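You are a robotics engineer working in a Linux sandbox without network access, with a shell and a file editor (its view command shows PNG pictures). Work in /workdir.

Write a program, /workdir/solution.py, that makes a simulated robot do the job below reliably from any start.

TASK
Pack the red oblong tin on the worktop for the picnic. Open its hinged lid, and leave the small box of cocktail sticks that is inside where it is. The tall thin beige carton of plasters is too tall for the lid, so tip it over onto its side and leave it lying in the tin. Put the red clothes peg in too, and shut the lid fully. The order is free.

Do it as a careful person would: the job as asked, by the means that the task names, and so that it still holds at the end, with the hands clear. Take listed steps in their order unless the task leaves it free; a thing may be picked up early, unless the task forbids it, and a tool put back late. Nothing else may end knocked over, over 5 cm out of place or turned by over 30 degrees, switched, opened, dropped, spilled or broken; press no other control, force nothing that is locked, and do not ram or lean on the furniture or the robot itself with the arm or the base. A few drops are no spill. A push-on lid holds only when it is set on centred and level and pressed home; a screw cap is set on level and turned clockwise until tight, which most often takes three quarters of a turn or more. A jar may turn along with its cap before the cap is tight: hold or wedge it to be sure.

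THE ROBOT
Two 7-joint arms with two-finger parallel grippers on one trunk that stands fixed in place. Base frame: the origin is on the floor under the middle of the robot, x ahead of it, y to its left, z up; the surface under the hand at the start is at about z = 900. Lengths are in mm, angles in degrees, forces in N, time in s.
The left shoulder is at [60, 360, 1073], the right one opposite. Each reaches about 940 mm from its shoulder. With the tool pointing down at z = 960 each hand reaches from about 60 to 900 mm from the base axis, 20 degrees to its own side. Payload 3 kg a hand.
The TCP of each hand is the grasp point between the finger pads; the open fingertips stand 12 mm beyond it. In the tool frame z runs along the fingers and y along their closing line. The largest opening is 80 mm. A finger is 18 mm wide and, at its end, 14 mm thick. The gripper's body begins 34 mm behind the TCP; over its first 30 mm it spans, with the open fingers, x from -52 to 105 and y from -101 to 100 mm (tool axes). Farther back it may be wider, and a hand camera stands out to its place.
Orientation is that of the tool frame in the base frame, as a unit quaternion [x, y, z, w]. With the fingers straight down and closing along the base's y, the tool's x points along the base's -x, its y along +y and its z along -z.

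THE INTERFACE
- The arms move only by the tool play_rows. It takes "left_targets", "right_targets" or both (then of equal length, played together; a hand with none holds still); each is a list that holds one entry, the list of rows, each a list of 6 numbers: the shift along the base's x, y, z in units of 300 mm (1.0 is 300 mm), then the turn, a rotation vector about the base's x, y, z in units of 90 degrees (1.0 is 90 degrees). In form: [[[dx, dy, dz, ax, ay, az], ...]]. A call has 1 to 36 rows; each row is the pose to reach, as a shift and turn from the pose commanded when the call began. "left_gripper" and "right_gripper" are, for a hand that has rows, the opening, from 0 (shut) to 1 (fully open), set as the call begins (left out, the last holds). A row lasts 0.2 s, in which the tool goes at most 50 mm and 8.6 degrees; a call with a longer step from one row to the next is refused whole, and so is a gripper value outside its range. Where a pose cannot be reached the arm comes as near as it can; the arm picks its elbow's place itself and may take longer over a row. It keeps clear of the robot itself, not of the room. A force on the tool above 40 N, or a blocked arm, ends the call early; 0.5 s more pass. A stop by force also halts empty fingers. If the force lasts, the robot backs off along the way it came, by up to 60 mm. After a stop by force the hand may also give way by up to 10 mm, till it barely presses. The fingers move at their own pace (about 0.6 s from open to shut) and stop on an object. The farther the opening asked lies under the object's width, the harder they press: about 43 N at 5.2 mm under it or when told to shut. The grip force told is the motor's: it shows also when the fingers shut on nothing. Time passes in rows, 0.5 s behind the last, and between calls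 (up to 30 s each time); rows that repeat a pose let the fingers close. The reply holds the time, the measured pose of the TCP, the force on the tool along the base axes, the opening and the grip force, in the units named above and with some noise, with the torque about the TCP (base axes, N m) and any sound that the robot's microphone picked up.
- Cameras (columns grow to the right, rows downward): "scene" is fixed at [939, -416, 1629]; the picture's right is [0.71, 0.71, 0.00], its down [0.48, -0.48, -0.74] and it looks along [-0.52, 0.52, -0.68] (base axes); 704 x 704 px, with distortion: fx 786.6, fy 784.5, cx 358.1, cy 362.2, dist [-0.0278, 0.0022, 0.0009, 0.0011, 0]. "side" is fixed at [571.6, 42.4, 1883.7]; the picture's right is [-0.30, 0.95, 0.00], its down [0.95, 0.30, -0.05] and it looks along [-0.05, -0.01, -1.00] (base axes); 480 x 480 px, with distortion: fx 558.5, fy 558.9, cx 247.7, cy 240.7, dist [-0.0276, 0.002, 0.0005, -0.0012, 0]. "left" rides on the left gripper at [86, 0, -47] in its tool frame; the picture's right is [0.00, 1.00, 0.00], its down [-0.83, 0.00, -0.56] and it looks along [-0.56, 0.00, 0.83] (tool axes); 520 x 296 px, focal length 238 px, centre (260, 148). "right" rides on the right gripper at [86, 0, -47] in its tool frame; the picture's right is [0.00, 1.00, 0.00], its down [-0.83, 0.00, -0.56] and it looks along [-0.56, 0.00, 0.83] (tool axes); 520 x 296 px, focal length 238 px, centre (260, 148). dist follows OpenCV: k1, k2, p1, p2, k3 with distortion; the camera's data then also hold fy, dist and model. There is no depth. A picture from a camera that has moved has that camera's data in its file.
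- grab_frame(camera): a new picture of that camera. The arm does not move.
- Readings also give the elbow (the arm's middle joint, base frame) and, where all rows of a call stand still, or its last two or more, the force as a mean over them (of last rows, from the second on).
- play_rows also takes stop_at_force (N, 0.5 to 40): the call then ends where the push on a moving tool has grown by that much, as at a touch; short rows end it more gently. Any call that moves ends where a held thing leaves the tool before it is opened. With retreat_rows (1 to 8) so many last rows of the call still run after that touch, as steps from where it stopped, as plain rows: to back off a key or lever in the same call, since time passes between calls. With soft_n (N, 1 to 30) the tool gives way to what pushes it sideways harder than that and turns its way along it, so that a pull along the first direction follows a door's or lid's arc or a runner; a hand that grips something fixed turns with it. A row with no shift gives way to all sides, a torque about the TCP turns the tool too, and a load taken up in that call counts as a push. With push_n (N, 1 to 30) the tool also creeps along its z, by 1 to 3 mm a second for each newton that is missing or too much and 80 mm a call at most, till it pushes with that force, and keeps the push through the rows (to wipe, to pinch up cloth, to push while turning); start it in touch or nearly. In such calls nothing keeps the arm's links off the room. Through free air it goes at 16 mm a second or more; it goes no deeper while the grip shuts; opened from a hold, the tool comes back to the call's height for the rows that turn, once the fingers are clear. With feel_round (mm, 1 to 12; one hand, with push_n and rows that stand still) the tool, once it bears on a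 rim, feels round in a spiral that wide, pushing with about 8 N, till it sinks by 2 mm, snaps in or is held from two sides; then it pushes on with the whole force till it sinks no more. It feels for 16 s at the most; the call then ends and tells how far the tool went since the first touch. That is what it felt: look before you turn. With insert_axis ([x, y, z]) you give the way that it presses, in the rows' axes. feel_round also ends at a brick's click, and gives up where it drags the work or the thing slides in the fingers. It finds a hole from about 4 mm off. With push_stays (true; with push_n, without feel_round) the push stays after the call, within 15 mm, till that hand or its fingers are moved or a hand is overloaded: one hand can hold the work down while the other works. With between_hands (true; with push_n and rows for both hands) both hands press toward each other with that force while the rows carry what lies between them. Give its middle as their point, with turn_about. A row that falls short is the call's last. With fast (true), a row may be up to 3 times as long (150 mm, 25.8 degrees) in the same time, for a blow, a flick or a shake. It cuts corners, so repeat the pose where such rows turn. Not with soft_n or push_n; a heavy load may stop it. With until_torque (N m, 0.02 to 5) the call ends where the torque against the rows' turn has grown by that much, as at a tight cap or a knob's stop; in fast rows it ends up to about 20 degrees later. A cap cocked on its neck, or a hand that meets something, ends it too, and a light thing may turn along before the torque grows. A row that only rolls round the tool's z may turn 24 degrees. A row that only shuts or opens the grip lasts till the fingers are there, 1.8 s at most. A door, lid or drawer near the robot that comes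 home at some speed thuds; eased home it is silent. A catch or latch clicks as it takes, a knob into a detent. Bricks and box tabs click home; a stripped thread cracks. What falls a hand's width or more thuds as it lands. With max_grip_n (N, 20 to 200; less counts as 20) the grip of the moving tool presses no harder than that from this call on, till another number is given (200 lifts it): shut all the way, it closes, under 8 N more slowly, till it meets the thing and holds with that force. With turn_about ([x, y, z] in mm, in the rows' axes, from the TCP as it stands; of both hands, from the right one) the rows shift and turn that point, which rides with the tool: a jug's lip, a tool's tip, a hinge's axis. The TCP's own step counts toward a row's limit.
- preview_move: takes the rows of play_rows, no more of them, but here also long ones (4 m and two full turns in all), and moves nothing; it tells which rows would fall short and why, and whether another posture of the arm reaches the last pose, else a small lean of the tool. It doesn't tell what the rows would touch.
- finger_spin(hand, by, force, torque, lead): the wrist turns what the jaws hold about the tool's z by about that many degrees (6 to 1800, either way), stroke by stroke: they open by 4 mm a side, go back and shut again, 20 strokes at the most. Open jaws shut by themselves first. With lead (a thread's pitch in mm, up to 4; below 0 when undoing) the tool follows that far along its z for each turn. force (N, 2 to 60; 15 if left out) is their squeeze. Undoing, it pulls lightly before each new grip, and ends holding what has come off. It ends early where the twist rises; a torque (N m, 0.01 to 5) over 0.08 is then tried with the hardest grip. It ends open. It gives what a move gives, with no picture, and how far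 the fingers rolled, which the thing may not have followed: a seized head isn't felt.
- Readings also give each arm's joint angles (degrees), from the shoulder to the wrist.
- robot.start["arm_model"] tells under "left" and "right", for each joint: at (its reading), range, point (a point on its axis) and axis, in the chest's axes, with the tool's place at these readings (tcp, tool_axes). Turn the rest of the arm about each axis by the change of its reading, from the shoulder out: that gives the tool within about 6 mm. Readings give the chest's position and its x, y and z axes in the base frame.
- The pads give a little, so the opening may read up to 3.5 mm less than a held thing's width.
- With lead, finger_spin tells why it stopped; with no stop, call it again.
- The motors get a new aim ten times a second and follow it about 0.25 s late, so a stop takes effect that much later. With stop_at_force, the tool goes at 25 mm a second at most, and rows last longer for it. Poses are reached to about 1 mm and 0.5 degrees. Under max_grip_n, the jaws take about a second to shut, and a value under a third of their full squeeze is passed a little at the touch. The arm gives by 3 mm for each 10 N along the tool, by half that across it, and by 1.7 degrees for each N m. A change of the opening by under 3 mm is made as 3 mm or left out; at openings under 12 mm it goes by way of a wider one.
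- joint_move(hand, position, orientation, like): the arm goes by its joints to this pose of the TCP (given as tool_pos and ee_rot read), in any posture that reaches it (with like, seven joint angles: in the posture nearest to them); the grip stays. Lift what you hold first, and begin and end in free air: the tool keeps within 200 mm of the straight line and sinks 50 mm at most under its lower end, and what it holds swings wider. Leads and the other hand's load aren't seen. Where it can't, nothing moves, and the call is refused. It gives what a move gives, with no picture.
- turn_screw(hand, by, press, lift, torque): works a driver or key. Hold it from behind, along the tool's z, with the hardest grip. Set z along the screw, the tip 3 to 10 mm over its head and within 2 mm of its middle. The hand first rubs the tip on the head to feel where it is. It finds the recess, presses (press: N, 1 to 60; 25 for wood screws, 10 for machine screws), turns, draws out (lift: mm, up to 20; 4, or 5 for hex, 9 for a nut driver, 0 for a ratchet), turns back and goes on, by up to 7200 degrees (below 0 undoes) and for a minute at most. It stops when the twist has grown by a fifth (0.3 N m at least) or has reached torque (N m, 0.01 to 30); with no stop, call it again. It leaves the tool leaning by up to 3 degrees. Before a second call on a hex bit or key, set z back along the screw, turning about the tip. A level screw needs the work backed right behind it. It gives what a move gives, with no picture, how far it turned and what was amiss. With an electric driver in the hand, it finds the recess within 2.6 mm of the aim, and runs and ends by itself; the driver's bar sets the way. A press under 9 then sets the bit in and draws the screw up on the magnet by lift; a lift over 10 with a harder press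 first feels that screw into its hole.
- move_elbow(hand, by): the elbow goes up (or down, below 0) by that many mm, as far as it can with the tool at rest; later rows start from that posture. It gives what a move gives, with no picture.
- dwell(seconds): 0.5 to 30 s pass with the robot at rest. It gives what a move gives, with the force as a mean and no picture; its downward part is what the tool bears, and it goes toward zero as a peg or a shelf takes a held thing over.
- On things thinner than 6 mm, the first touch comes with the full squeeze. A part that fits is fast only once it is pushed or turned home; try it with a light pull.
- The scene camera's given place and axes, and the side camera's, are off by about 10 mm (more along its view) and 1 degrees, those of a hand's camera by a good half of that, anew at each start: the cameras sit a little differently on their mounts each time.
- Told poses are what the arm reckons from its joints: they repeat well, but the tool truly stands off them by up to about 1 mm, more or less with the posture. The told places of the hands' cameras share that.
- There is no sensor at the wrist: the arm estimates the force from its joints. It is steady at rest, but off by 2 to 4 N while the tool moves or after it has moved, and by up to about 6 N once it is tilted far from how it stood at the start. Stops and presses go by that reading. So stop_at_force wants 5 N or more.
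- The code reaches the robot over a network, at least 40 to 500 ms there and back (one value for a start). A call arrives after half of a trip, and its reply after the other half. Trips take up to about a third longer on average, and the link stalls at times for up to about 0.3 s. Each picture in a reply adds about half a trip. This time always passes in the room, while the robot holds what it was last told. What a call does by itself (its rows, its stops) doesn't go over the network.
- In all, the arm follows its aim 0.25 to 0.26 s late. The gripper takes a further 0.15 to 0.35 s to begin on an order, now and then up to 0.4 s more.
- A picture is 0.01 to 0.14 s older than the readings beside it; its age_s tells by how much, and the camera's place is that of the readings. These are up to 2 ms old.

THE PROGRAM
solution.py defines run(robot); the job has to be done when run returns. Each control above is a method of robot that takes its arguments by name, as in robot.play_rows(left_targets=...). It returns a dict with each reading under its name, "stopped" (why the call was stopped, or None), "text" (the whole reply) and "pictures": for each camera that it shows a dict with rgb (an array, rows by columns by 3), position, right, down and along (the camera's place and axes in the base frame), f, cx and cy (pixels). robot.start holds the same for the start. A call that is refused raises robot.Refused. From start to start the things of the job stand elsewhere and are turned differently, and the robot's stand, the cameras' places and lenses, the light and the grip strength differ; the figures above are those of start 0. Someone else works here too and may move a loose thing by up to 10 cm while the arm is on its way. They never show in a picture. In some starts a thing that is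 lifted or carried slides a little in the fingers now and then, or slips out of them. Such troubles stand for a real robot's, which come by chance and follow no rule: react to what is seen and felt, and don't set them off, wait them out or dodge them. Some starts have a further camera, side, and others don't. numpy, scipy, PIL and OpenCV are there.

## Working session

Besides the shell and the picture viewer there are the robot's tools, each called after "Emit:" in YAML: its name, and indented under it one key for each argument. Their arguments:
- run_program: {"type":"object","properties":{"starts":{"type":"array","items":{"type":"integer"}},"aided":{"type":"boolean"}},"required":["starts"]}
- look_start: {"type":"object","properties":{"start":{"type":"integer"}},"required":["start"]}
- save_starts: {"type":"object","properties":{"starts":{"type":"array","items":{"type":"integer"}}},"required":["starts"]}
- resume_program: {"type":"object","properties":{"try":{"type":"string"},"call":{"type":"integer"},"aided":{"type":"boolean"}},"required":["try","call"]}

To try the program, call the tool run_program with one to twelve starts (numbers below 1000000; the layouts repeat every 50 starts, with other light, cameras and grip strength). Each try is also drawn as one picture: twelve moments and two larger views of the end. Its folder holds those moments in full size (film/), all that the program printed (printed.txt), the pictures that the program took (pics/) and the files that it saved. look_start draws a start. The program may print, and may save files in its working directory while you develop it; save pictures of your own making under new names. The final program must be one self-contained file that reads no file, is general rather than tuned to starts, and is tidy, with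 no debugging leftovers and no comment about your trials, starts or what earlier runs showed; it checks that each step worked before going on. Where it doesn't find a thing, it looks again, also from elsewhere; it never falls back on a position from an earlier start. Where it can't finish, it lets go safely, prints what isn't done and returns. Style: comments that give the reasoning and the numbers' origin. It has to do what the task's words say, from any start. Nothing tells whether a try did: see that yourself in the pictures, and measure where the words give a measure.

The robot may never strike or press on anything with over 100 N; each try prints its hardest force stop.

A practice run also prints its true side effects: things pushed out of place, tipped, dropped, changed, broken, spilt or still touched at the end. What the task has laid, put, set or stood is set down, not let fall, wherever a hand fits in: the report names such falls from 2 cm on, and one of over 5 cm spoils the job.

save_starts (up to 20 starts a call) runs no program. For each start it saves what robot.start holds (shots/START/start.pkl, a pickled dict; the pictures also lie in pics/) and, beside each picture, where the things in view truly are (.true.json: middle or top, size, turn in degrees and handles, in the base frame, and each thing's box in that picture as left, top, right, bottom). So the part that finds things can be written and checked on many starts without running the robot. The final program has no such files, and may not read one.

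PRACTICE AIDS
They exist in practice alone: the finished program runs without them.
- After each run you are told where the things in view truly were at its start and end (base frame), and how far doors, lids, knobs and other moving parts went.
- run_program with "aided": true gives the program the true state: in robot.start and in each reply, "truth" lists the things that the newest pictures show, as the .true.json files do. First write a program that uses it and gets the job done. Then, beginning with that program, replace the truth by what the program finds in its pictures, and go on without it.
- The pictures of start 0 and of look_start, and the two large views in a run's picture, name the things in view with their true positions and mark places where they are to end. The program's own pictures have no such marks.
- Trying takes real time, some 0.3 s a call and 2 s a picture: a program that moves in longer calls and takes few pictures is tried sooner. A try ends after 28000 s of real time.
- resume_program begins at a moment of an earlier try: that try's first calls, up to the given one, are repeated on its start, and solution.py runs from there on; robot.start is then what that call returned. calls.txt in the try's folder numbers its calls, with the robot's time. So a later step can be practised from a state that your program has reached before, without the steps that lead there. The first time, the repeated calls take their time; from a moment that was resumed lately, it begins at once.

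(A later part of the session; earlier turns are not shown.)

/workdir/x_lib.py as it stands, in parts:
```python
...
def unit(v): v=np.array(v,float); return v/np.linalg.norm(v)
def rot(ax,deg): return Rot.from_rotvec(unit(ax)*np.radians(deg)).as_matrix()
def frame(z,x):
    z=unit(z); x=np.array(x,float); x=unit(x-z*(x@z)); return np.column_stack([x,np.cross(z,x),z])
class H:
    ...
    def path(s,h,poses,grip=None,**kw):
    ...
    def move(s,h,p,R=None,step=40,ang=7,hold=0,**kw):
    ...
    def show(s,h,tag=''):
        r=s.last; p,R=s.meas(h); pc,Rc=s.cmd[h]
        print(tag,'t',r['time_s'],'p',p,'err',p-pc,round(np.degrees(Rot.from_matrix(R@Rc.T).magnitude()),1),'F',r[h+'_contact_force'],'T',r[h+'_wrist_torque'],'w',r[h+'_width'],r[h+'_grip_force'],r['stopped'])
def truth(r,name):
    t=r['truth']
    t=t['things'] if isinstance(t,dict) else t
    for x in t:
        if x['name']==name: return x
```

Emit:
run_program:
  starts: [1]
  aided: true

```text
start 1: the program ran to its end; ended at 13 s after 13 calls; force stops 0; side effects: none; picture: runs/003_start1/film.png
truly, at the start (base frame, mm): crackers tin lid middle [702.0, 23.0, 985.0], turned to -0.0 degrees (shut 0.0, open 105.0); fabric plasters box middle [697.0, 380.0, 955.0], turned -98.0 degrees; clothes peg middle [740.0, -244.0, 905.0], turned 20.0 degrees; crackers tin middle [703.0, 23.0, 940.0], turned -85.0 degrees
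truly, at the end (base frame, mm): crackers tin lid middle [702.0, 23.0, 985.0], turned to -0.0 degrees (shut 0.0, open 105.0); fabric plasters box middle [697.0, 380.0, 955.0], turned -98.0 degrees; clothes peg middle [740.0, -244.0, 905.0], turned 20.0 degrees; crackers tin middle [703.0, 23.0, 940.0], turned -85.0 degrees; linen top drawer middle [710.0, -1.0, 770.0], slid to 0.0 (shut 0.0, open 380.0); orange half middle [860.0, -20.0, 929.0], turned 0.0 degrees; orange half middle [860.0, 60.0, 929.0], turned 0.0 degrees; fruit board middle [860.0, 20.0, 905.0], turned 0.0 degrees; juice glass middle [840.0, -170.0, 945.0], turned 0.0 degrees; clothes peg jaw middle [741.0, -252.0, 905.0], turned to -0.0 degrees (shut 0.0, open 17.0); milk jug middle [840.0, 252.0, 955.0], turned 130.0 degrees; egg middle [824.0, -298.0, 931.0], turned 0.0 degrees; egg middle [876.0, -298.0, 931.0], turned 0.0 degrees; linen second drawer middle [708.0, -1.0, 603.0], slid to 0.0 (shut 0.0, open 380.0); egg middle [824.0, -350.0, 931.0], turned 0.0 degrees; teaspoon middle [850.0, 350.0, 904.0], turned 10.0 degrees
truly, parts that move: crackers tin lid turns from 0 (shut) to 105 (open) degrees: -0 at the start, -0 to -0 on the way, -0 at the end; clothes peg jaw turns from 0 (shut) to 17 (open) degrees: -0 at the start, -0 to -0 on the way, -0 at the end; linen top drawer slides from 0 (shut) to 380 (open) mm: 0 at the start, 0 to 0 on the way, 0 at the end; coffee mill crank turns from 0 (shut) to 360 (open) degrees: 0 at the start, 0 to 0 on the way, 0 at the end; linen second drawer slides from 0 (shut) to 380 (open) mm: 0 at the start, 0 to 0 on the way, 0 at the end
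'handles': [[492.0, -1.0, 788.0]], 'moves': 'slides', 'axis': [-1.0, 0.0, 0.0], 'now': 0.0, 'shut_open': [0.0, 380.0]}, {'name': 'orange half', 'centre': [860.0, -20.0, 929.0], 'size': [70.0, 70.0, 36.0], 'yaw': 0.0, 'tilt': 0, 'foot_top_z': [911.0, 947.0]}, {'name': 'orange half', 'centre': [860.0, 60.0, 929.0], 'size': [70.0, 70.0, 36.0], 'yaw': 0.0, 'tilt': 0, 'foot_top_z': [911.0, 947.0]}, {'name': 'fruit board', 'centre': [860.0, 20.0, 905.0], 'size': [120.0, 190.0, 11.0], 'yaw': 0.0, 'tilt': 0, 'foot_top_z': [900.0, 911.0]}, {'name': 'juice glass', 'centre': [840.0, -170.0, 945.0], 'size': [70.0, 67.0, 90.0], 'yaw': 0.0, 'tilt': 0, 'foot_top_z': [900.0, 990.0]}, {'name': 'clothes peg jaw', 'centre': [741.0, -252.0, 905.0], 'moves': 'turns', 'axis': [0.0, 0.0, 1.0], 'pivot': [743.0, -247.0, 900.0], 'now': -0.0, 'shut_open': [0.0, 17.0]}, {'name': 'milk jug', 'centre': [840.0, 252.0, 955.0], 'size': [122.0, 86.0, 111.0], 'yaw': 130.0, 'tilt': 0, 'foot_top_z': [900.0, 1011.0]}, {'name': 'egg', 'centre': [824.0, -298.0, 931.0], 'size': [43.0, 43.0, 56.0], 'yaw': 0.0, 'tilt': 0, 'foot_top_z': [903.0, 959.0]}, {'name': 'egg', 'centre': [876.0, -298.0, 931.0], 'size': [43.0, 43.0, 56.0], 'yaw': 0.0, 'tilt': 0, 'foot_top_z': [903.0, 959.0]}, {'name': 'linen second drawer', 'centre': [708.0, -1.0, 603.0], 'handles': [[492.0, -1.0, 624.0]], 'moves': 'slides', 'axis': [-1.0, 0.0, 0.0], 'now': 0.0, 'shut_open': [0.0, 380.0]}, {'name': 'egg', 'centre': [824.0, -350.0, 931.0], 'size': [43.0, 43.0, 56.0], 'yaw': 0.0, 'tilt': 0, 'foot_top_z': [903.0, 959.0]}, {'name': 'teaspoon', 'centre': [850.0, 350.0, 904.0], 'size': [135.0, 26.0, 8.0], 'yaw': 10.0, 'tilt': 0, 'foot_top_z': [900.0, 908.0]}], 'pictures': {}}
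time_s: 12.6
left_tool_pos: [611.0, 14.6, 1013.9]
left_ee_rot: [0.672, 0.74, -0.001, 0.0]
left_contact_force: [0.4, 0.9, 0.3]
left_mean force: [0.32, 0.91, 0.3]
left_wrist_torque: [-0.07, 0.08, -0.02]
left_width: 80.0
left_grip_force: 0.0
left_joint angles: [13.4, 21.8, 21.2, 99.1, -8.7, 60.7, -46.9]
left_elbow: [237.1, 287.0, 1338.1]
right_tool_pos: [549.4, -187.7, 1339.4]
right_ee_rot: [0.0, 1.0, 0.0, 0.001]
right_contact_force: [0.6, 1.8, -0.3]
right_mean force: [0.55, 1.79, -0.32]
right_wrist_torque: [-0.13, 0.07, -0.12]
right_width: 80.0
right_grip_force: 0.0
right_joint angles: [14.4, -2.4, 4.8, 81.4, 0.2, 100.9, 19.2]
right_elbow: [125.0, -335.9, 1392.1]
chest position: [-0.1, 0.1, 1072.9]
chest axes: [[1.0, 0.0, 0.0], [0.0, 1.0, 0.0], [0.0, 0.0, 1.0]]
```

```bash
cd /workdir; ls -R runs/003_start1 | head -60; cat runs/003_start1/calls.txt | cut -c1-200; cut -c1-420 runs/003_start1/printed.txt | head -90
```

```text
runs/003_start1:
calls.txt
film
film.png
pics
printed.txt
solution.py

runs/003_start1/film:
00_0s.png
01_0s.png
02_6s.png
03_6s.png
04_6s.png
05_6s.png
06_11s.png
07_11s.png
08_11s.png
09_11s.png
10_13s.png
11_13s.png

runs/003_start1/pics:
000_left.json
000_left.png
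000_right.json
000_right.png
000_scene.json
000_scene.png
000_side.json
000_side.png
002_left.json
002_left.png
004_left.json
004_left.png
007_left.json
007_left.png
008_scene.json
008_scene.png
011_left.json
011_left.png
013_scene.json
013_scene.png
1 2.6 s play_rows
2 2.7 s grab_frame
3 4.1 s play_rows
4 4.2 s grab_frame
5 5.9 s play_rows
6 6.0 s grab_frame
7 6.1 s grab_frame
8 7.9 s play_rows
9 11.1 s play_rows
10 11.2 s grab_frame
11 11.3 s grab_frame
12 11.5 s preview_move
13 12.6 s dwell
<class 'list'> [{'name': 'crackers tin lid', 'centre': [702.0, 23.0, 985.0], 'handles': [[631.0, 16.0, 984.0]], 'moves': 'turns', 'axis': [-0.09, 1.0, 0.0], 'pivot': [768.0, 29.0, 982.0], 'now': -0.0, 'shut_open': [0.0, 105.0]}, {'name': 'fabric plasters box', 'centre': [697.0, 380.0, 955.0], 'size': [70.0, 25.0, 110.0], 'yaw': -98.0, 'tilt': 0, 'foot_top_z': [900.0, 1010.0]}, {'name': 'clothes peg', 'centre': [740.0
time_s: 2.6
left_tool_pos: [630.7, 16.6, 1184.0]
left_ee_rot: [-0.047, 0.999, 0.0, -0.001]
left_contact_force: [0.2, 1.4, -0.1]
left_wrist_torque: [0.0, -0.02, -0.16]
left_width: 80.0
left_grip_force: 0.0
left_joint angles: [19.7, 21.4, 14.8, 73.6, -5.3, 85.8, 39.3]
left_elbow: [231.3, 276.0, 1338.0]
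right_tool_pos: [549.2, -187.2, 1339.4]
right_ee_rot: [0.0, 1.0, 0.0, 0.001]
right_contact_force: [0.0, 0.4, -0.7]
right_wrist_torque: [-0.07, -0.02, -0.06]
right_width: 80.0
right_grip_force: 0.1
right_joint angles: [14.4, -2.4, 4.9, 81.4, 0.2, 100.9, 19.2]
right_elbow: [125.0, -335.9, 1392.1]
left joints allow a turn about the tool's z of: [260.0, -80.0]
chest position: [-0.3, 0.3, 1072.9]
chest axes: [[1.0, 0.0, 0.0002], [0.0, 1.0, -0.0002], [-0.0002, 0.0002, 1.0]]
dict_keys(['stopped', 'text', 'time_s', 'left_tool_pos', 'left_ee_rot', 'left_contact_force', 'left_wrist_torque', 'left_width', 'left_grip_force', 'left_joint angles', 'left_elbow', 'right_tool_pos', 'right_ee_rot', 'right_contact_force', 'right_wrist_torque', 'right_width', 'right_grip_force', 'right_joint angles', 'right_elbow', "left joints allow a turn about the tool's z of", 'chest position', 'chest axes', 'tru
 t 2.6 p [ 630.7   16.6 1184. ] err [-0.3  0.6  0. ] 0.1 F [0.2, 1.4, -0.1] T [0.0, -0.02, -0.16] w 80.0 0.0 None
taken dict_keys(['stopped', 'text', 'taken', 'truth', 'pictures'])
 t 4.1 p [ 630.9   15.9 1024.4] err [-0.1 -0.1  0.4] 0.3 F [0.4, 1.0, 0.7] T [-0.03, -0.07, -0.1] w 80.0 0.1 None
 t 5.9 p [596.3  12.5 994.3] err [ 0.1 -0.2  0.3] 0.3 F [2.6, 0.1, 1.1] T [0.16, 0.48, -0.11] w 80.0 0.1 None
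 t 7.9 p [ 596.2   12.7 1084. ] err [0. 0. 0.] 0.3 F [0.7, 0.9, -1.9] T [0.02, 0.08, -0.1] w 80.0 0.0 None
 t 11.1 p [ 610.9   14.6 1013.9] err [-0.2  0.5 -0.1] 0.2 F [0.2, 1.0, 0.3] T [-0.07, 0.06, -0.04] w 80.0 0.1 None
{'stopped': None, 'text': 'left hand would fall short: row 1, 2 (row 1: the arm is stretched; short by 139.0 mm and 0.0 degrees; no clear posture reaches the last pose from here)', 'left hand would fall short': 'row 1, 2 (row 1: the arm is stretched; short by 139.0 mm and 0.0 degrees; no clear posture reaches the last pose from here)', 'truth': [{'name': 'crackers tin lid', 'centre': [702.0, 23.0, 985.0], 'handles': 
time_s: 12.6
left_tool_pos: [611.0, 14.6, 1013.9]
left_ee_rot: [0.672, 0.74, -0.001, 0.0]
left_contact_force: [0.4, 0.9, 0.3]
left_mean force: [0.32, 0.91, 0.3]
left_wrist_torque: [-0.07, 0.08, -0.02]
left_width: 80.0
left_grip_force: 0.0
left_joint angles: [13.4, 21.8, 21.2, 99.1, -8.7, 60.7, -46.9]
left_elbow: [237.1, 287.0, 1338.1]
right_tool_pos: [549.4, -187.7, 1339.4]
right_ee_rot: [0.0, 1.0, 0.0, 0.001]
right_contact_force: [0.6, 1.8, -0.3]
right_mean force: [0.55, 1.79, -0.32]
right_wrist_torque: [-0.13, 0.07, -0.12]
right_width: 80.0
right_grip_force: 0.0
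right_joint angles: [14.4, -2.4, 4.8, 81.4, 0.2, 100.9, 19.2]
right_elbow: [125.0, -335.9, 1392.1]
chest position: [-0.1, 0.1, 1072.9]
chest axes: [[1.0, 0.0, 0.0], [0.0, 1.0, 0.0], [0.0, 0.0, 1.0]]
```

```bash
cd /workdir; cat > tile.py <<'E'
import sys, cv2, numpy as np, os
out=sys.argv[1]; cols=int(sys.argv[2]); sc=float(sys.argv[3]); fs=sys.argv[4:]
ims=[]
for f in fs:
    crop=None
    if ':' in f: f,c=f.split(':'); crop=[int(x) for x in c.split(',')]
    im=cv2.imread(f)
    if crop: im=im[crop[1]:crop[3],crop[0]:crop[2]]
    im=cv2.resize(im,None,fx=sc,fy=sc,interpolation=cv2.INTER_CUBIC if sc>1 else cv2.INTER_AREA)
    cv2.putText(im,'/'.join(f.split('/')[-3::2])[-34:],(3,12),0,0.4,(0,255,255),1)
    ims.append(im)
H=max(i.shape[0] for i in ims); W=max(i.shape[1] for i in ims)
ims=[cv2.copyMakeBorder(i,0,H-i.shape[0],0,W-i.shape[1],0) for i in ims]
while len(ims)%cols: ims.append(ims[0]*0)
cv2.imwrite(out,np.vstack([np.hstack(ims[i:i+cols]) for i in range(0,len(ims),cols)]))
E
P=runs/003_start1/pics; python3 tile.py my/a.png 2 1.8 $P/002_left.png $P/004_left.png $P/007_left.png $P/011_left.png;  python3 tile.py my/b.png 2 1.2 $P/008_scene.png $P/013_scene.png
```

```text
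(no output)
```

View /workdir/my/a.png

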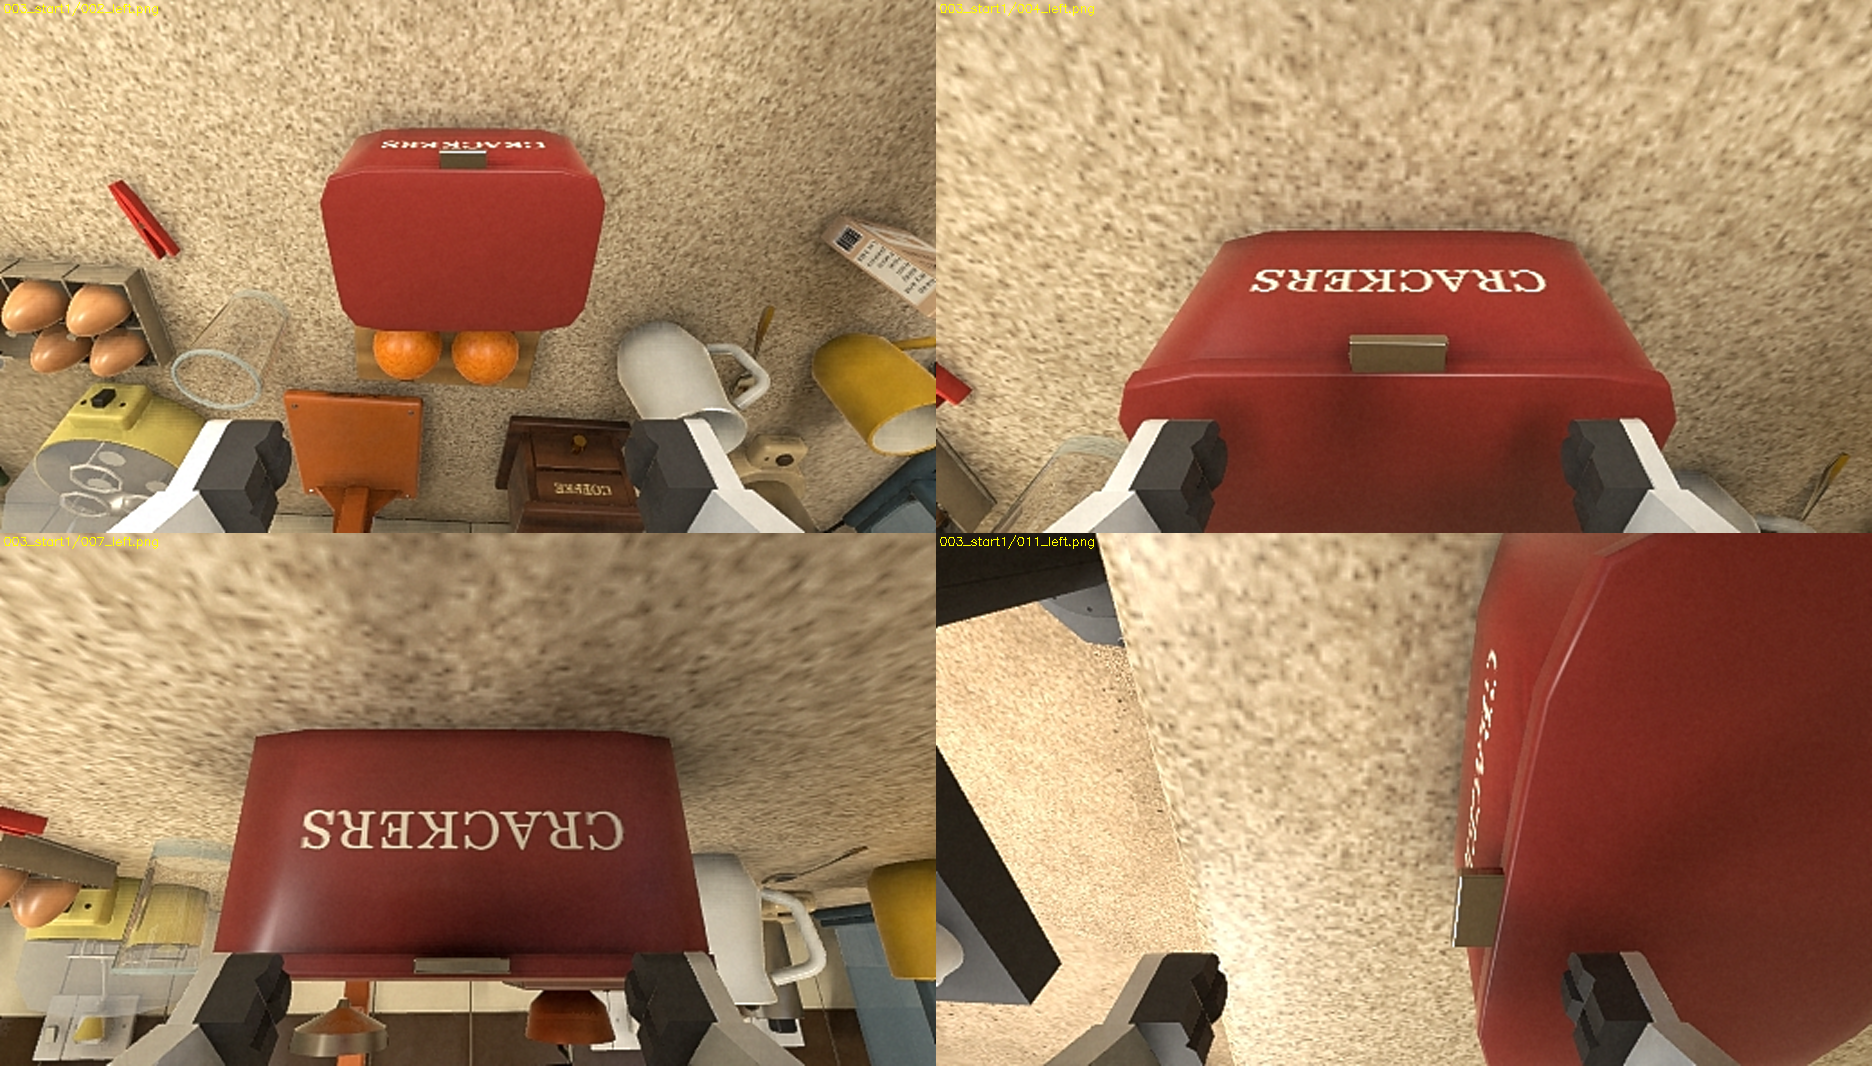

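View /workdir/my/b.png

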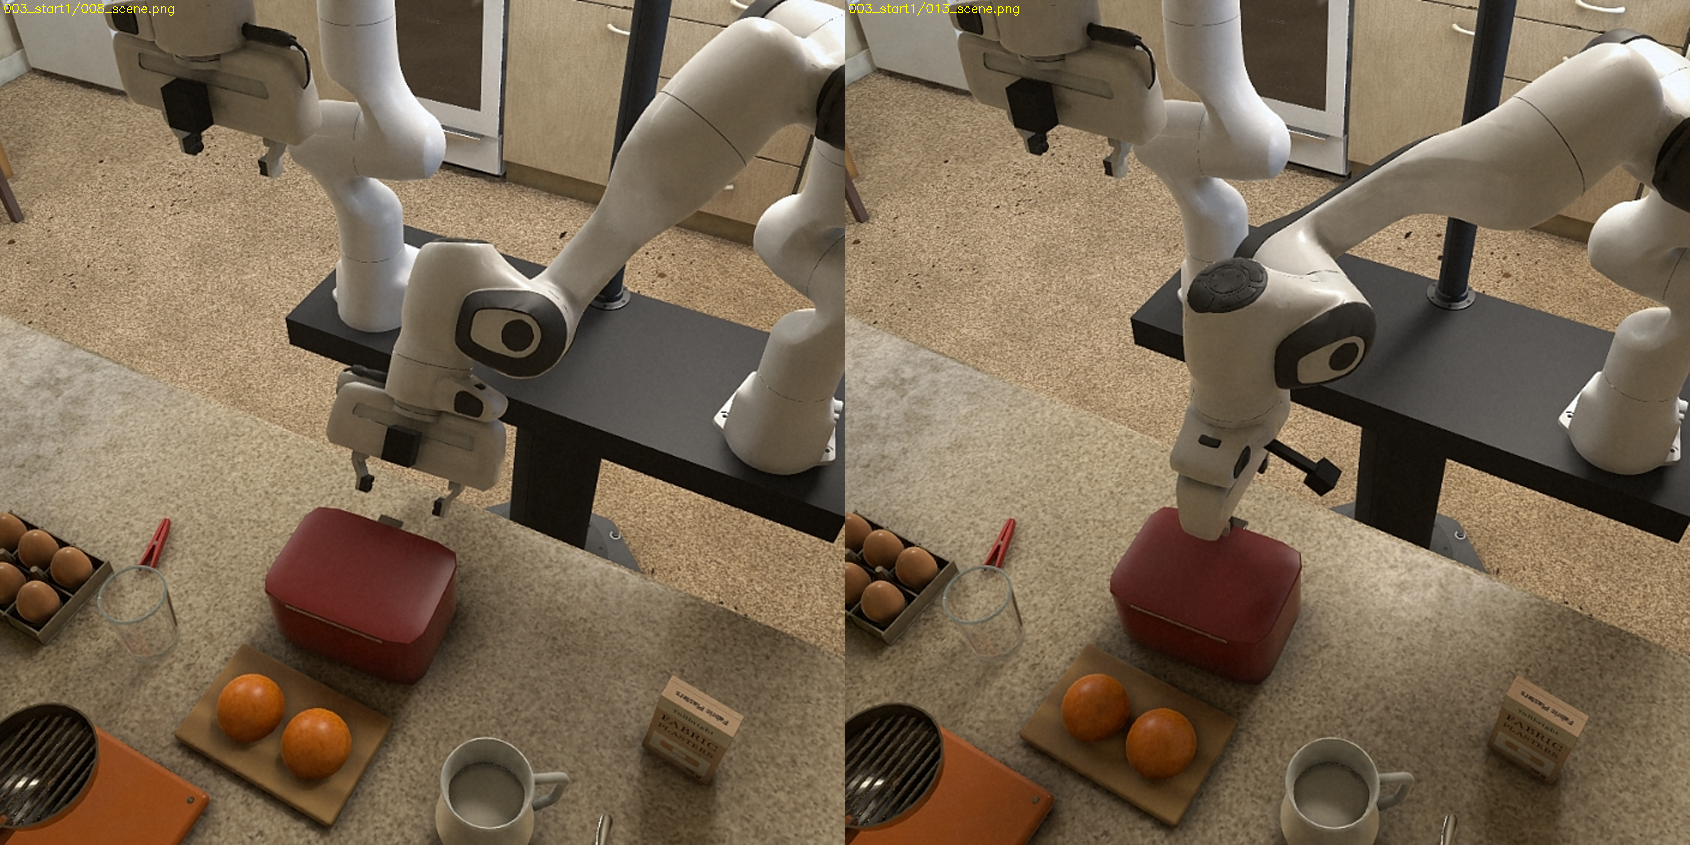

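```bash
cd /workdir; cat > x2.py <<'E'
def run(robot):
    b=H(robot)
    L=truth(robot.start,'crackers tin lid'); T=truth(robot.start,'crackers tin')
    c=np.array(T['centre']); f=np.array(L['handles'][0])-np.array(L['pivot']); f[2]=0; f=unit(f); a=np.cross(Z,f)
    piv=np.array(L['pivot'])
    h='left'
    def st(tag):
        b.show(h,tag); r=robot.grab_frame(camera='scene')
        l=truth(r,'crackers tin lid'); t=truth(r,'crackers tin'); print('     lid',l and l['now'],t and (t['centre'],t['yaw'],t['tilt']))
    def pose(ang,tilt):
        Rl=rot(a,-ang)
        g=piv+Rl@(f*142+Z*2)
        R=frame(-Z*np.cos(np.radians(tilt))-f*np.sin(np.radians(tilt)),f)
        return g-R[:,2]*6,R
    p,R=pose(0,20)
    b.move(h,p+Z*60,R,grip=45); b.move(h,p,R,step=15); st('at')
    for w in (31,27.5,24,45,27,45,26.5):
        b.path(h,[(p,R)]*3,grip=w); b.show(h,'w %s'%w)
    robot.grab_frame(camera='left')
    b.path(h,[pose(x,20-x) for x in np.arange(1,16,1.)]); st('15')
    robot.grab_frame(camera='left')
    b.path(h,[b.cmd[h]]*3,grip=45); st('released'); print(b.last['text'][-300:])
    b.move(h,p,R,step=5)
    b.path(h,[(p,R)]*3,grip=26.5); st('again')
    for a0 in range(0,105,21):
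        b.path(h,[pose(x,20-x*40/105) for x in np.linspace(a0,a0+21,8)[1:]]); st(str(a0+21))
        robot.grab_frame(camera='left')
    b.path(h,[b.cmd[h]]*3,grip=45); st('released')
    b.move(h,b.cmd[h][0]+Z*50)
    b.move(h,c+f*10+Z*220,frame(-Z,f)); st('above')
    robot.grab_frame(camera='left')
    b.move(h,c+f*-20+Z*240,frame(-Z+f*0.5,f)); st('above')
    r=robot.grab_frame(camera='left'); print(r['truth'])
E
cat x_lib.py x2.py > solution.py
```

```text
(no output)
```

Emit:
run_program:
  starts: [5]
  aided: true

```text
start 5: the program crashed; ended at 32 s after 27 calls; force stops 0; side effects: none; picture: runs/004_start5/film.png
truly, at the start (base frame, mm): crackers tin lid middle [589.0, 23.0, 985.0], turned to -0.0 degrees (shut 0.0, open 105.0); fabric plasters box middle [711.0, 309.0, 955.0], turned 14.0 degrees; clothes peg middle [600.0, -167.0, 905.0], turned 140.0 degrees; crackers tin middle [590.0, 23.0, 940.0], turned -81.0 degrees; clothes peg jaw middle [606.0, -161.0, 905.0], turned to -0.0 degrees (shut 0.0, open 17.0)
truly, at the end (base frame, mm): crackers tin lid middle [633.0, 30.0, 1044.0], turned to 67.1 degrees (shut 0.0, open 105.0); fabric plasters box middle [711.0, 309.0, 955.0], turned 14.0 degrees; crackers tin top [592.0, 22.0, 904.0], turned -80.0 degrees; clothes peg middle [600.0, -167.0, 905.0], turned 140.0 degrees; crackers tin middle [592.0, 22.0, 940.0], turned -80.0 degrees; cocktail sticks box middle [603.0, -41.0, 916.0], turned 10.0 degrees; clothes peg jaw middle [606.0, -161.0, 905.0], turned to -0.0 degrees (shut 0.0, open 17.0); orange half middle [860.0, 60.0, 929.0], turned 0.0 degrees; orange half middle [860.0, -20.0, 929.0], turned 0.0 degrees; fruit board middle [860.0, 20.0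, 905.0], turned 0.0 degrees; juice glass middle [840.0, -170.0, 945.0], turned 0.0 degrees; linen top drawer middle [710.0, -1.0, 770.0], slid to 0.0 (shut 0.0, open 380.0); milk jug middle [840.0, 252.0, 955.0], turned 130.0 degrees; egg middle [824.0, -298.0, 931.0], turned 0.0 degrees
truly, parts that move: crackers tin lid turns from 0 (shut) to 105 (open) degrees: -0 at the start, -0 to 67.1 on the way, 67.1 at the end; clothes peg jaw turns from 0 (shut) to 17 (open) degrees: -0 at the start, -0 to -0 on the way, -0 at the end; linen top drawer slides from 0 (shut) to 380 (open) mm: 0 at the start, 0 to 0 on the way, 0 at the end; linen second drawer slides from 0 (shut) to 380 (open) mm: 0 at the start, 0 to 0 on the way, 0 at the end
0.03, 0.06] w 27.8 9.7 None
w 45 t 10.3 p [511.6  11.6 989.9] err [-0.1  0.7  0.3] 0.3 F [0.1, -0.9, 1.4] T [0.07, 0.04, 0.05] w 45.0 0.0 None
w 27 t 11.9 p [511.6  11.6 989.9] err [-0.1  0.7  0.3] 0.3 F [0.1, -1.0, 1.4] T [0.09, 0.05, 0.06] w 28.1 2.0 None
w 45 t 13.5 p [511.6  11.6 989.9] err [-0.1  0.7  0.3] 0.3 F [0.1, -0.9, 1.4] T [0.07, 0.05, 0.05] w 45.0 0.0 None
w 26.5 t 15.0 p [511.6  11.6 989.9] err [-0.1  0.7  0.3] 0.3 F [-0.1, -0.8, 1.6] T [0.08, 0.05, 0.06] w 28.1 4.0 None
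15 t 18.7 p [ 519.    12.5 1026.6] err [ 0.5  0.6 -0.1] 0.2 F [-0.6, -2.6, 1.6] T [0.15, -0.03, -0.16] w 28.1 4.2 None
     lid 14.6 ([591.0, 23.0, 940.0], -81.0, 0)
released t 20.5 p [ 519.    12.5 1026.6] err [ 0.5  0.6 -0.1] 0.2 F [-0.2, -2.8, 1.7] T [0.17, -0.03, -0.13] w 45.0 0.0 None
     lid 14.6 ([591.0, 23.0, 940.0], -81.0, 0)
ight_width: 80.1
right_grip_force: 0.1
right_joint angles: [17.1, -19.3, 7.6, 108.6, 2.5, 90.6, 24.3]
right_elbow: [29.9, -358.0, 1398.1]
left joints allow a turn about the tool's z of: [290.0, -60.0]
chest position: [-0.1, 0.0, 1072.9]
chest axes: [[1.0, 0.0, 0.0], [0.0, 1.0, 0.0], [0.0, 0.0, 1.0]]
again t 24.2 p [511.7  11.3 989.9] err [0.  0.4 0.3] 0.1 F [1.0, -0.3, 2.1] T [0.05, 0.12, 0.15] w 26.8 0.0 None
     lid 14.6 ([591.0, 23.0, 940.0], -81.0, 0)
21 t 26.3 p [ 522.6   12.9 1041.1] err [0.1 0.4 0.5] 0.2 F [1.2, 0.3, 1.5] T [-0.04, 0.23, -0.1] w 26.8 0.0 None
     lid 27.0 ([591.0, 23.0, 940.0], -81.0, 0)
42 t 28.7 p [ 551.2   18.2 1084.4] err [ 0.6  1.3 -0.1] 0.3 F [-2.4, -0.7, 0.6] T [0.08, -0.22, 0.0] w 26.8 0.1 None
     lid 45.4 ([592.0, 23.0, 941.0], -81.0, 1)
63 t 31.6 p [ 592.6   23.6 1115.7] err [0.1 0.2 0.3] 0.2 F [-0.4, -1.4, 2.3] T [0.05, -0.07, -0.1] w 26.8 0.0 None
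Traceback (most recent call last):
  File "solution.py", line 64, in run
    b.path(h,[pose(x,20-x*40/105) for x in np.linspace(a0,a0+21,8)[1:]]); st(str(a0+21))
                                                                          ~~^^^^^^^^^^^^
  File "solution.py", line 47, in st
    l=truth(r,'crackers tin lid'); t=truth(r,'crackers tin'); print('     lid',l and l['now'],t and (t['centre'],t['yaw'],t['tilt']))
                                                                                                     ~^^^^^^^^^^
KeyError: 'centre'
```

```bash
cd /workdir; head -12 runs/004_start5/printed.txt; ls runs/004_start5/pics/*.png; P=runs/004_start5/pics; python3 tile.py my/a.png 2 1.5 $P/*left.png
```

```text
at t 4.3 p [511.5  11.6 989.8] err [-0.2  0.7  0.2] 0.2 F [-0.4, -1.7, 0.5] T [0.25, -0.02, 0.04] w 45.0 0.0 None
     lid -0.0 ([590.0, 23.0, 940.0], -81.0, 0)
w 31 t 6.0 p [511.6  11.8 989.8] err [-0.1  0.9  0.2] 0.3 F [0.4, -0.9, 1.8] T [0.05, 0.1, 0.06] w 30.9 0.0 None
w 27.5 t 7.2 p [511.7  11.6 989.9] err [0.  0.7 0.3] 0.3 F [0.2, -1.3, 1.7] T [0.06, 0.04, 0.05] w 28.1 0.5 None
w 24 t 8.7 p [511.7  11.6 989.9] err [0.  0.7 0.3] 0.3 F [-0.1, -0.9, 1.6] T [0.03, 0.03, 0.06] w 27.8 9.7 None
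w 45 t 10.3 p [511.6  11.6 989.9] err [-0.1  0.7  0.3] 0.3 F [0.1, -0.9, 1.4] T [0.07, 0.04, 0.05] w 45.0 0.0 None
w 27 t 11.9 p [511.6  11.6 989.9] err [-0.1  0.7  0.3] 0.3 F [0.1, -1.0, 1.4] T [0.09, 0.05, 0.06] w 28.1 2.0 None
w 45 t 13.5 p [511.6  11.6 989.9] err [-0.1  0.7  0.3] 0.3 F [0.1, -0.9, 1.4] T [0.07, 0.05, 0.05] w 45.0 0.0 None
w 26.5 t 15.0 p [511.6  11.6 989.9] err [-0.1  0.7  0.3] 0.3 F [-0.1, -0.8, 1.6] T [0.08, 0.05, 0.06] w 28.1 4.0 None
15 t 18.7 p [ 519.    12.5 1026.6] err [ 0.5  0.6 -0.1] 0.2 F [-0.6, -2.6, 1.6] T [0.15, -0.03, -0.16] w 28.1 4.2 None
     lid 14.6 ([591.0, 23.0, 940.0], -81.0, 0)
released t 20.5 p [ 519.    12.5 1026.6] err [ 0.5  0.6 -0.1] 0.2 F [-0.2, -2.8, 1.7] T [0.17, -0.03, -0.13] w 45.0 0.0 None
runs/004_start5/pics/000_left.png
runs/004_start5/pics/000_right.png
runs/004_start5/pics/000_scene.png
runs/004_start5/pics/000_side.png
runs/004_start5/pics/003_scene.png
runs/004_start5/pics/012_left.png
runs/004_start5/pics/015_scene.png
runs/004_start5/pics/016_left.png
runs/004_start5/pics/018_scene.png
runs/004_start5/pics/021_scene.png
runs/004_start5/pics/023_scene.png
runs/004_start5/pics/024_left.png
runs/004_start5/pics/026_scene.png
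runs/004_start5/pics/027_left.png
runs/004_start5/pics/029_scene.png
```

View /workdir/my/a.png

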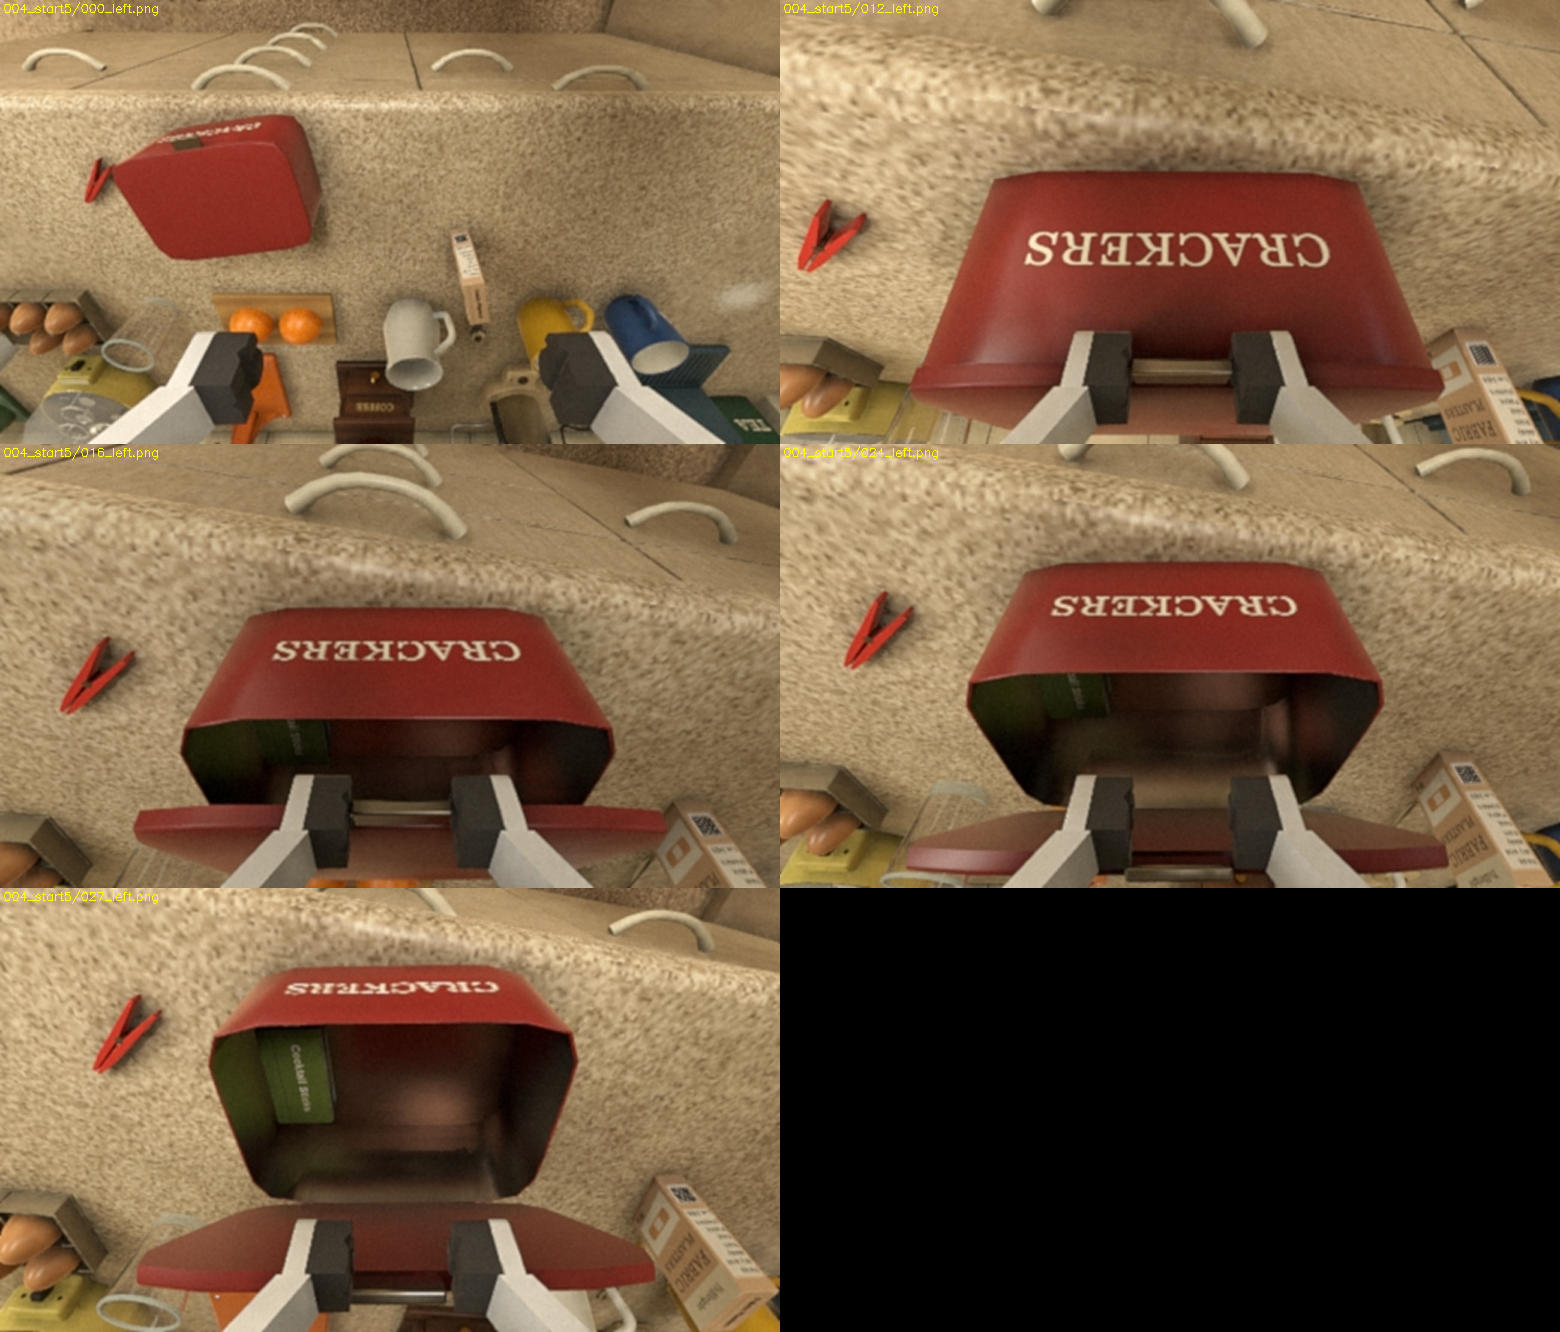

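View /workdir/runs/004_start5/film.png

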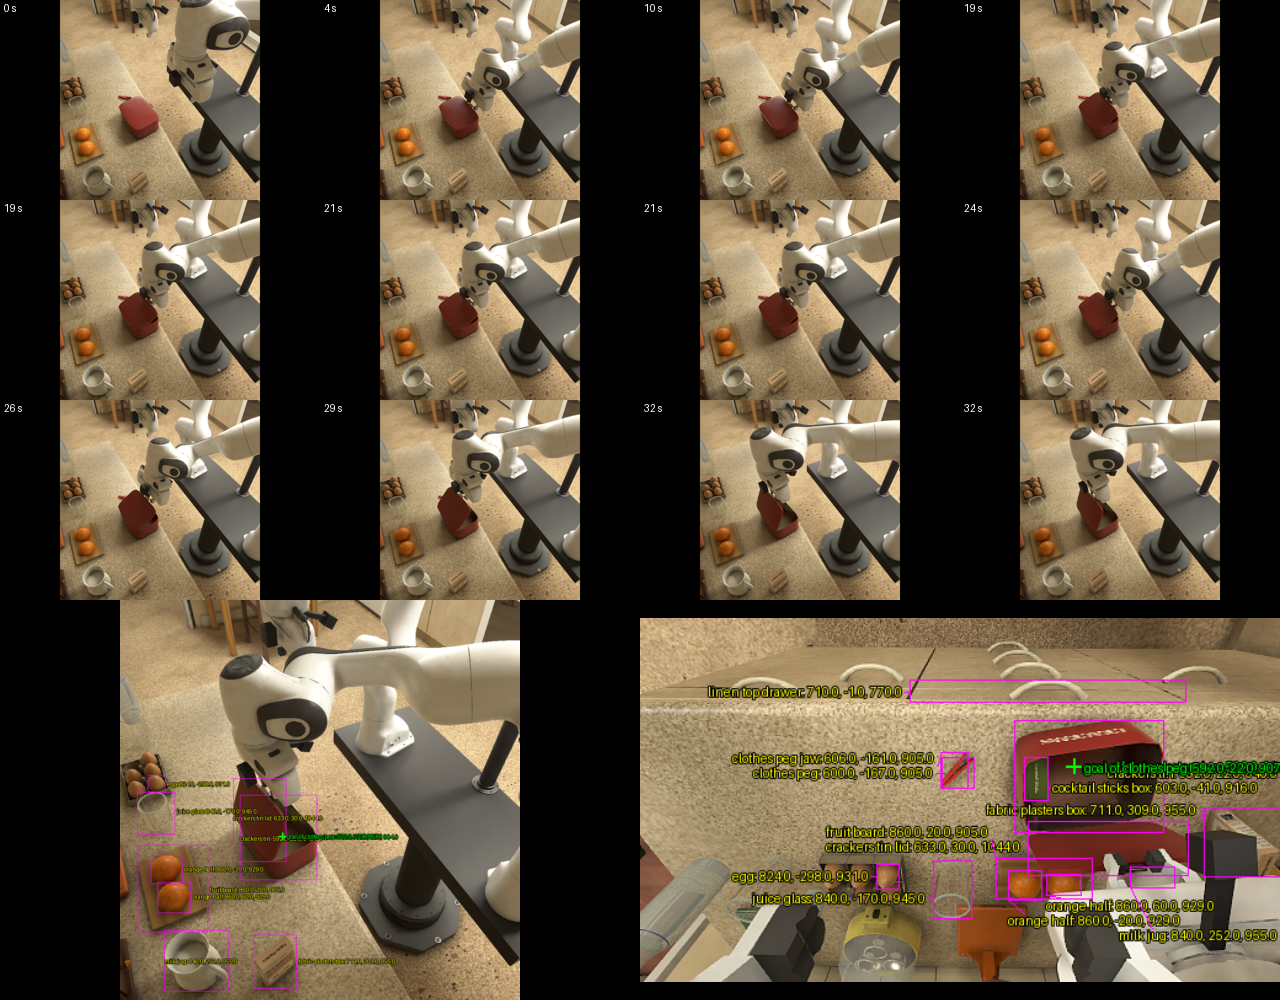

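```bash
cd /workdir; cat > gt.py <<'E'
import pickle, json, glob, os, numpy as np
def load(i): return pickle.load(open(f'/workdir/shots/{i}/start.pkl','rb'))
def things(i):
    T={}
    for f in glob.glob(f'/workdir/shots/{i}/pics/*.true.json'):
        for t in json.load(open(f))['things']:
            if 'centre' in t: T.setdefault(t['name'],t)
    return T
E
cat > t1.py <<'E'
from gt import *
import cv2
for i in range(26,40):
    T=things(i); L=T['crackers tin lid']; f=np.subtract(L['handles'][0],L['pivot'])
    print(i,'tin',T['crackers tin']['centre'][:2],'front',round(np.degrees(np.arctan2(f[1],f[0]))),'carton',T['fabric plasters box']['centre'][:2],T['fabric plasters box']['yaw'],'peg',T['clothes peg']['centre'][:2],T['clothes peg']['yaw'])
def proj(c,P):
    d=P-c['position']; z=d@c['along']; x=d@c['right']/z; y=d@c['down']/z
    if 'dist' in c:
        k1,k2,p1,p2,k3=c['dist']; r=x*x+y*y; g=1+k1*r+k2*r*r
        x,y=x*g+2*p1*x*y+p2*(r+2*x*x),y*g+p1*(r+2*y*y)+2*p2*x*y
    return (c['f']*x+c['cx']).astype('f4'),(c.get('fy',c['f'])*y+c['cy']).astype('f4')
ims=[]
Y,X=np.meshgrid(np.arange(640,-640,-2.6),np.arange(1000,440,-2.6))
for i in range(40):
    s=load(i); c=s['pictures']['side']
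    u,v=proj(c,np.dstack([X,Y,X*0+900]))
    im=cv2.remap(c['rgb'][:,:,::-1],u,v,1); cv2.putText(im,str(i),(5,20),0,0.7,(0,255,255),2); ims.append(im)
cv2.imwrite('my/a.png',np.vstack([np.hstack(ims[i:i+4]) for i in range(0,40,4)]))
E
python3 t1.py
```

```text
26 tin [566.0, 9.0] front 180 carton [734.0, 234.0] 81.0 peg [663.0, -365.0] -138.0
27 tin [639.0, 128.0] front -87 carton [575.0, 425.0] 59.0 peg [647.0, -321.0] 32.0
28 tin [605.0, 62.0] front 145 carton [624.0, 307.0] -28.0 peg [633.0, -180.0] -111.0
29 tin [621.0, 44.0] front -131 carton [527.0, 229.0] -102.0 peg [576.0, -118.0] -162.0
30 tin [668.0, -67.0] front -11 carton [636.0, 353.0] -100.0 peg [559.0, -74.0] -94.0
31 tin [565.0, -141.0] front -91 carton [649.0, 349.0] -27.0 peg [603.0, -441.0] -17.0
32 tin [629.0, -94.0] front -161 carton [695.0, 168.0] 87.0 peg [736.0, -298.0] -17.0
33 tin [603.0, -65.0] front 47 carton [719.0, 383.0] -100.0 peg [601.0, -264.0] 113.0
34 tin [676.0, -96.0] front -125 carton [545.0, 326.0] 44.0 peg [635.0, -472.0] 99.0
35 tin [620.0, -89.0] front -122 carton [526.0, 268.0] -171.0 peg [658.0, -248.0] 97.0
36 tin [661.0, 74.0] front -2 carton [566.0, 222.0] 62.0 peg [688.0, -457.0] -4.0
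37 tin [594.0, -114.0] front 133 carton [695.0, 148.0] -108.0 peg [719.0, -309.0] 109.0
38 tin [689.0, 12.0] front 19 carton [581.0, 183.0] -52.0 peg [774.0, -163.0] 45.0
39 tin [637.0, -119.0] front 82 carton [642.0, 415.0] -124.0 peg [737.0, -251.0] -52.0
```

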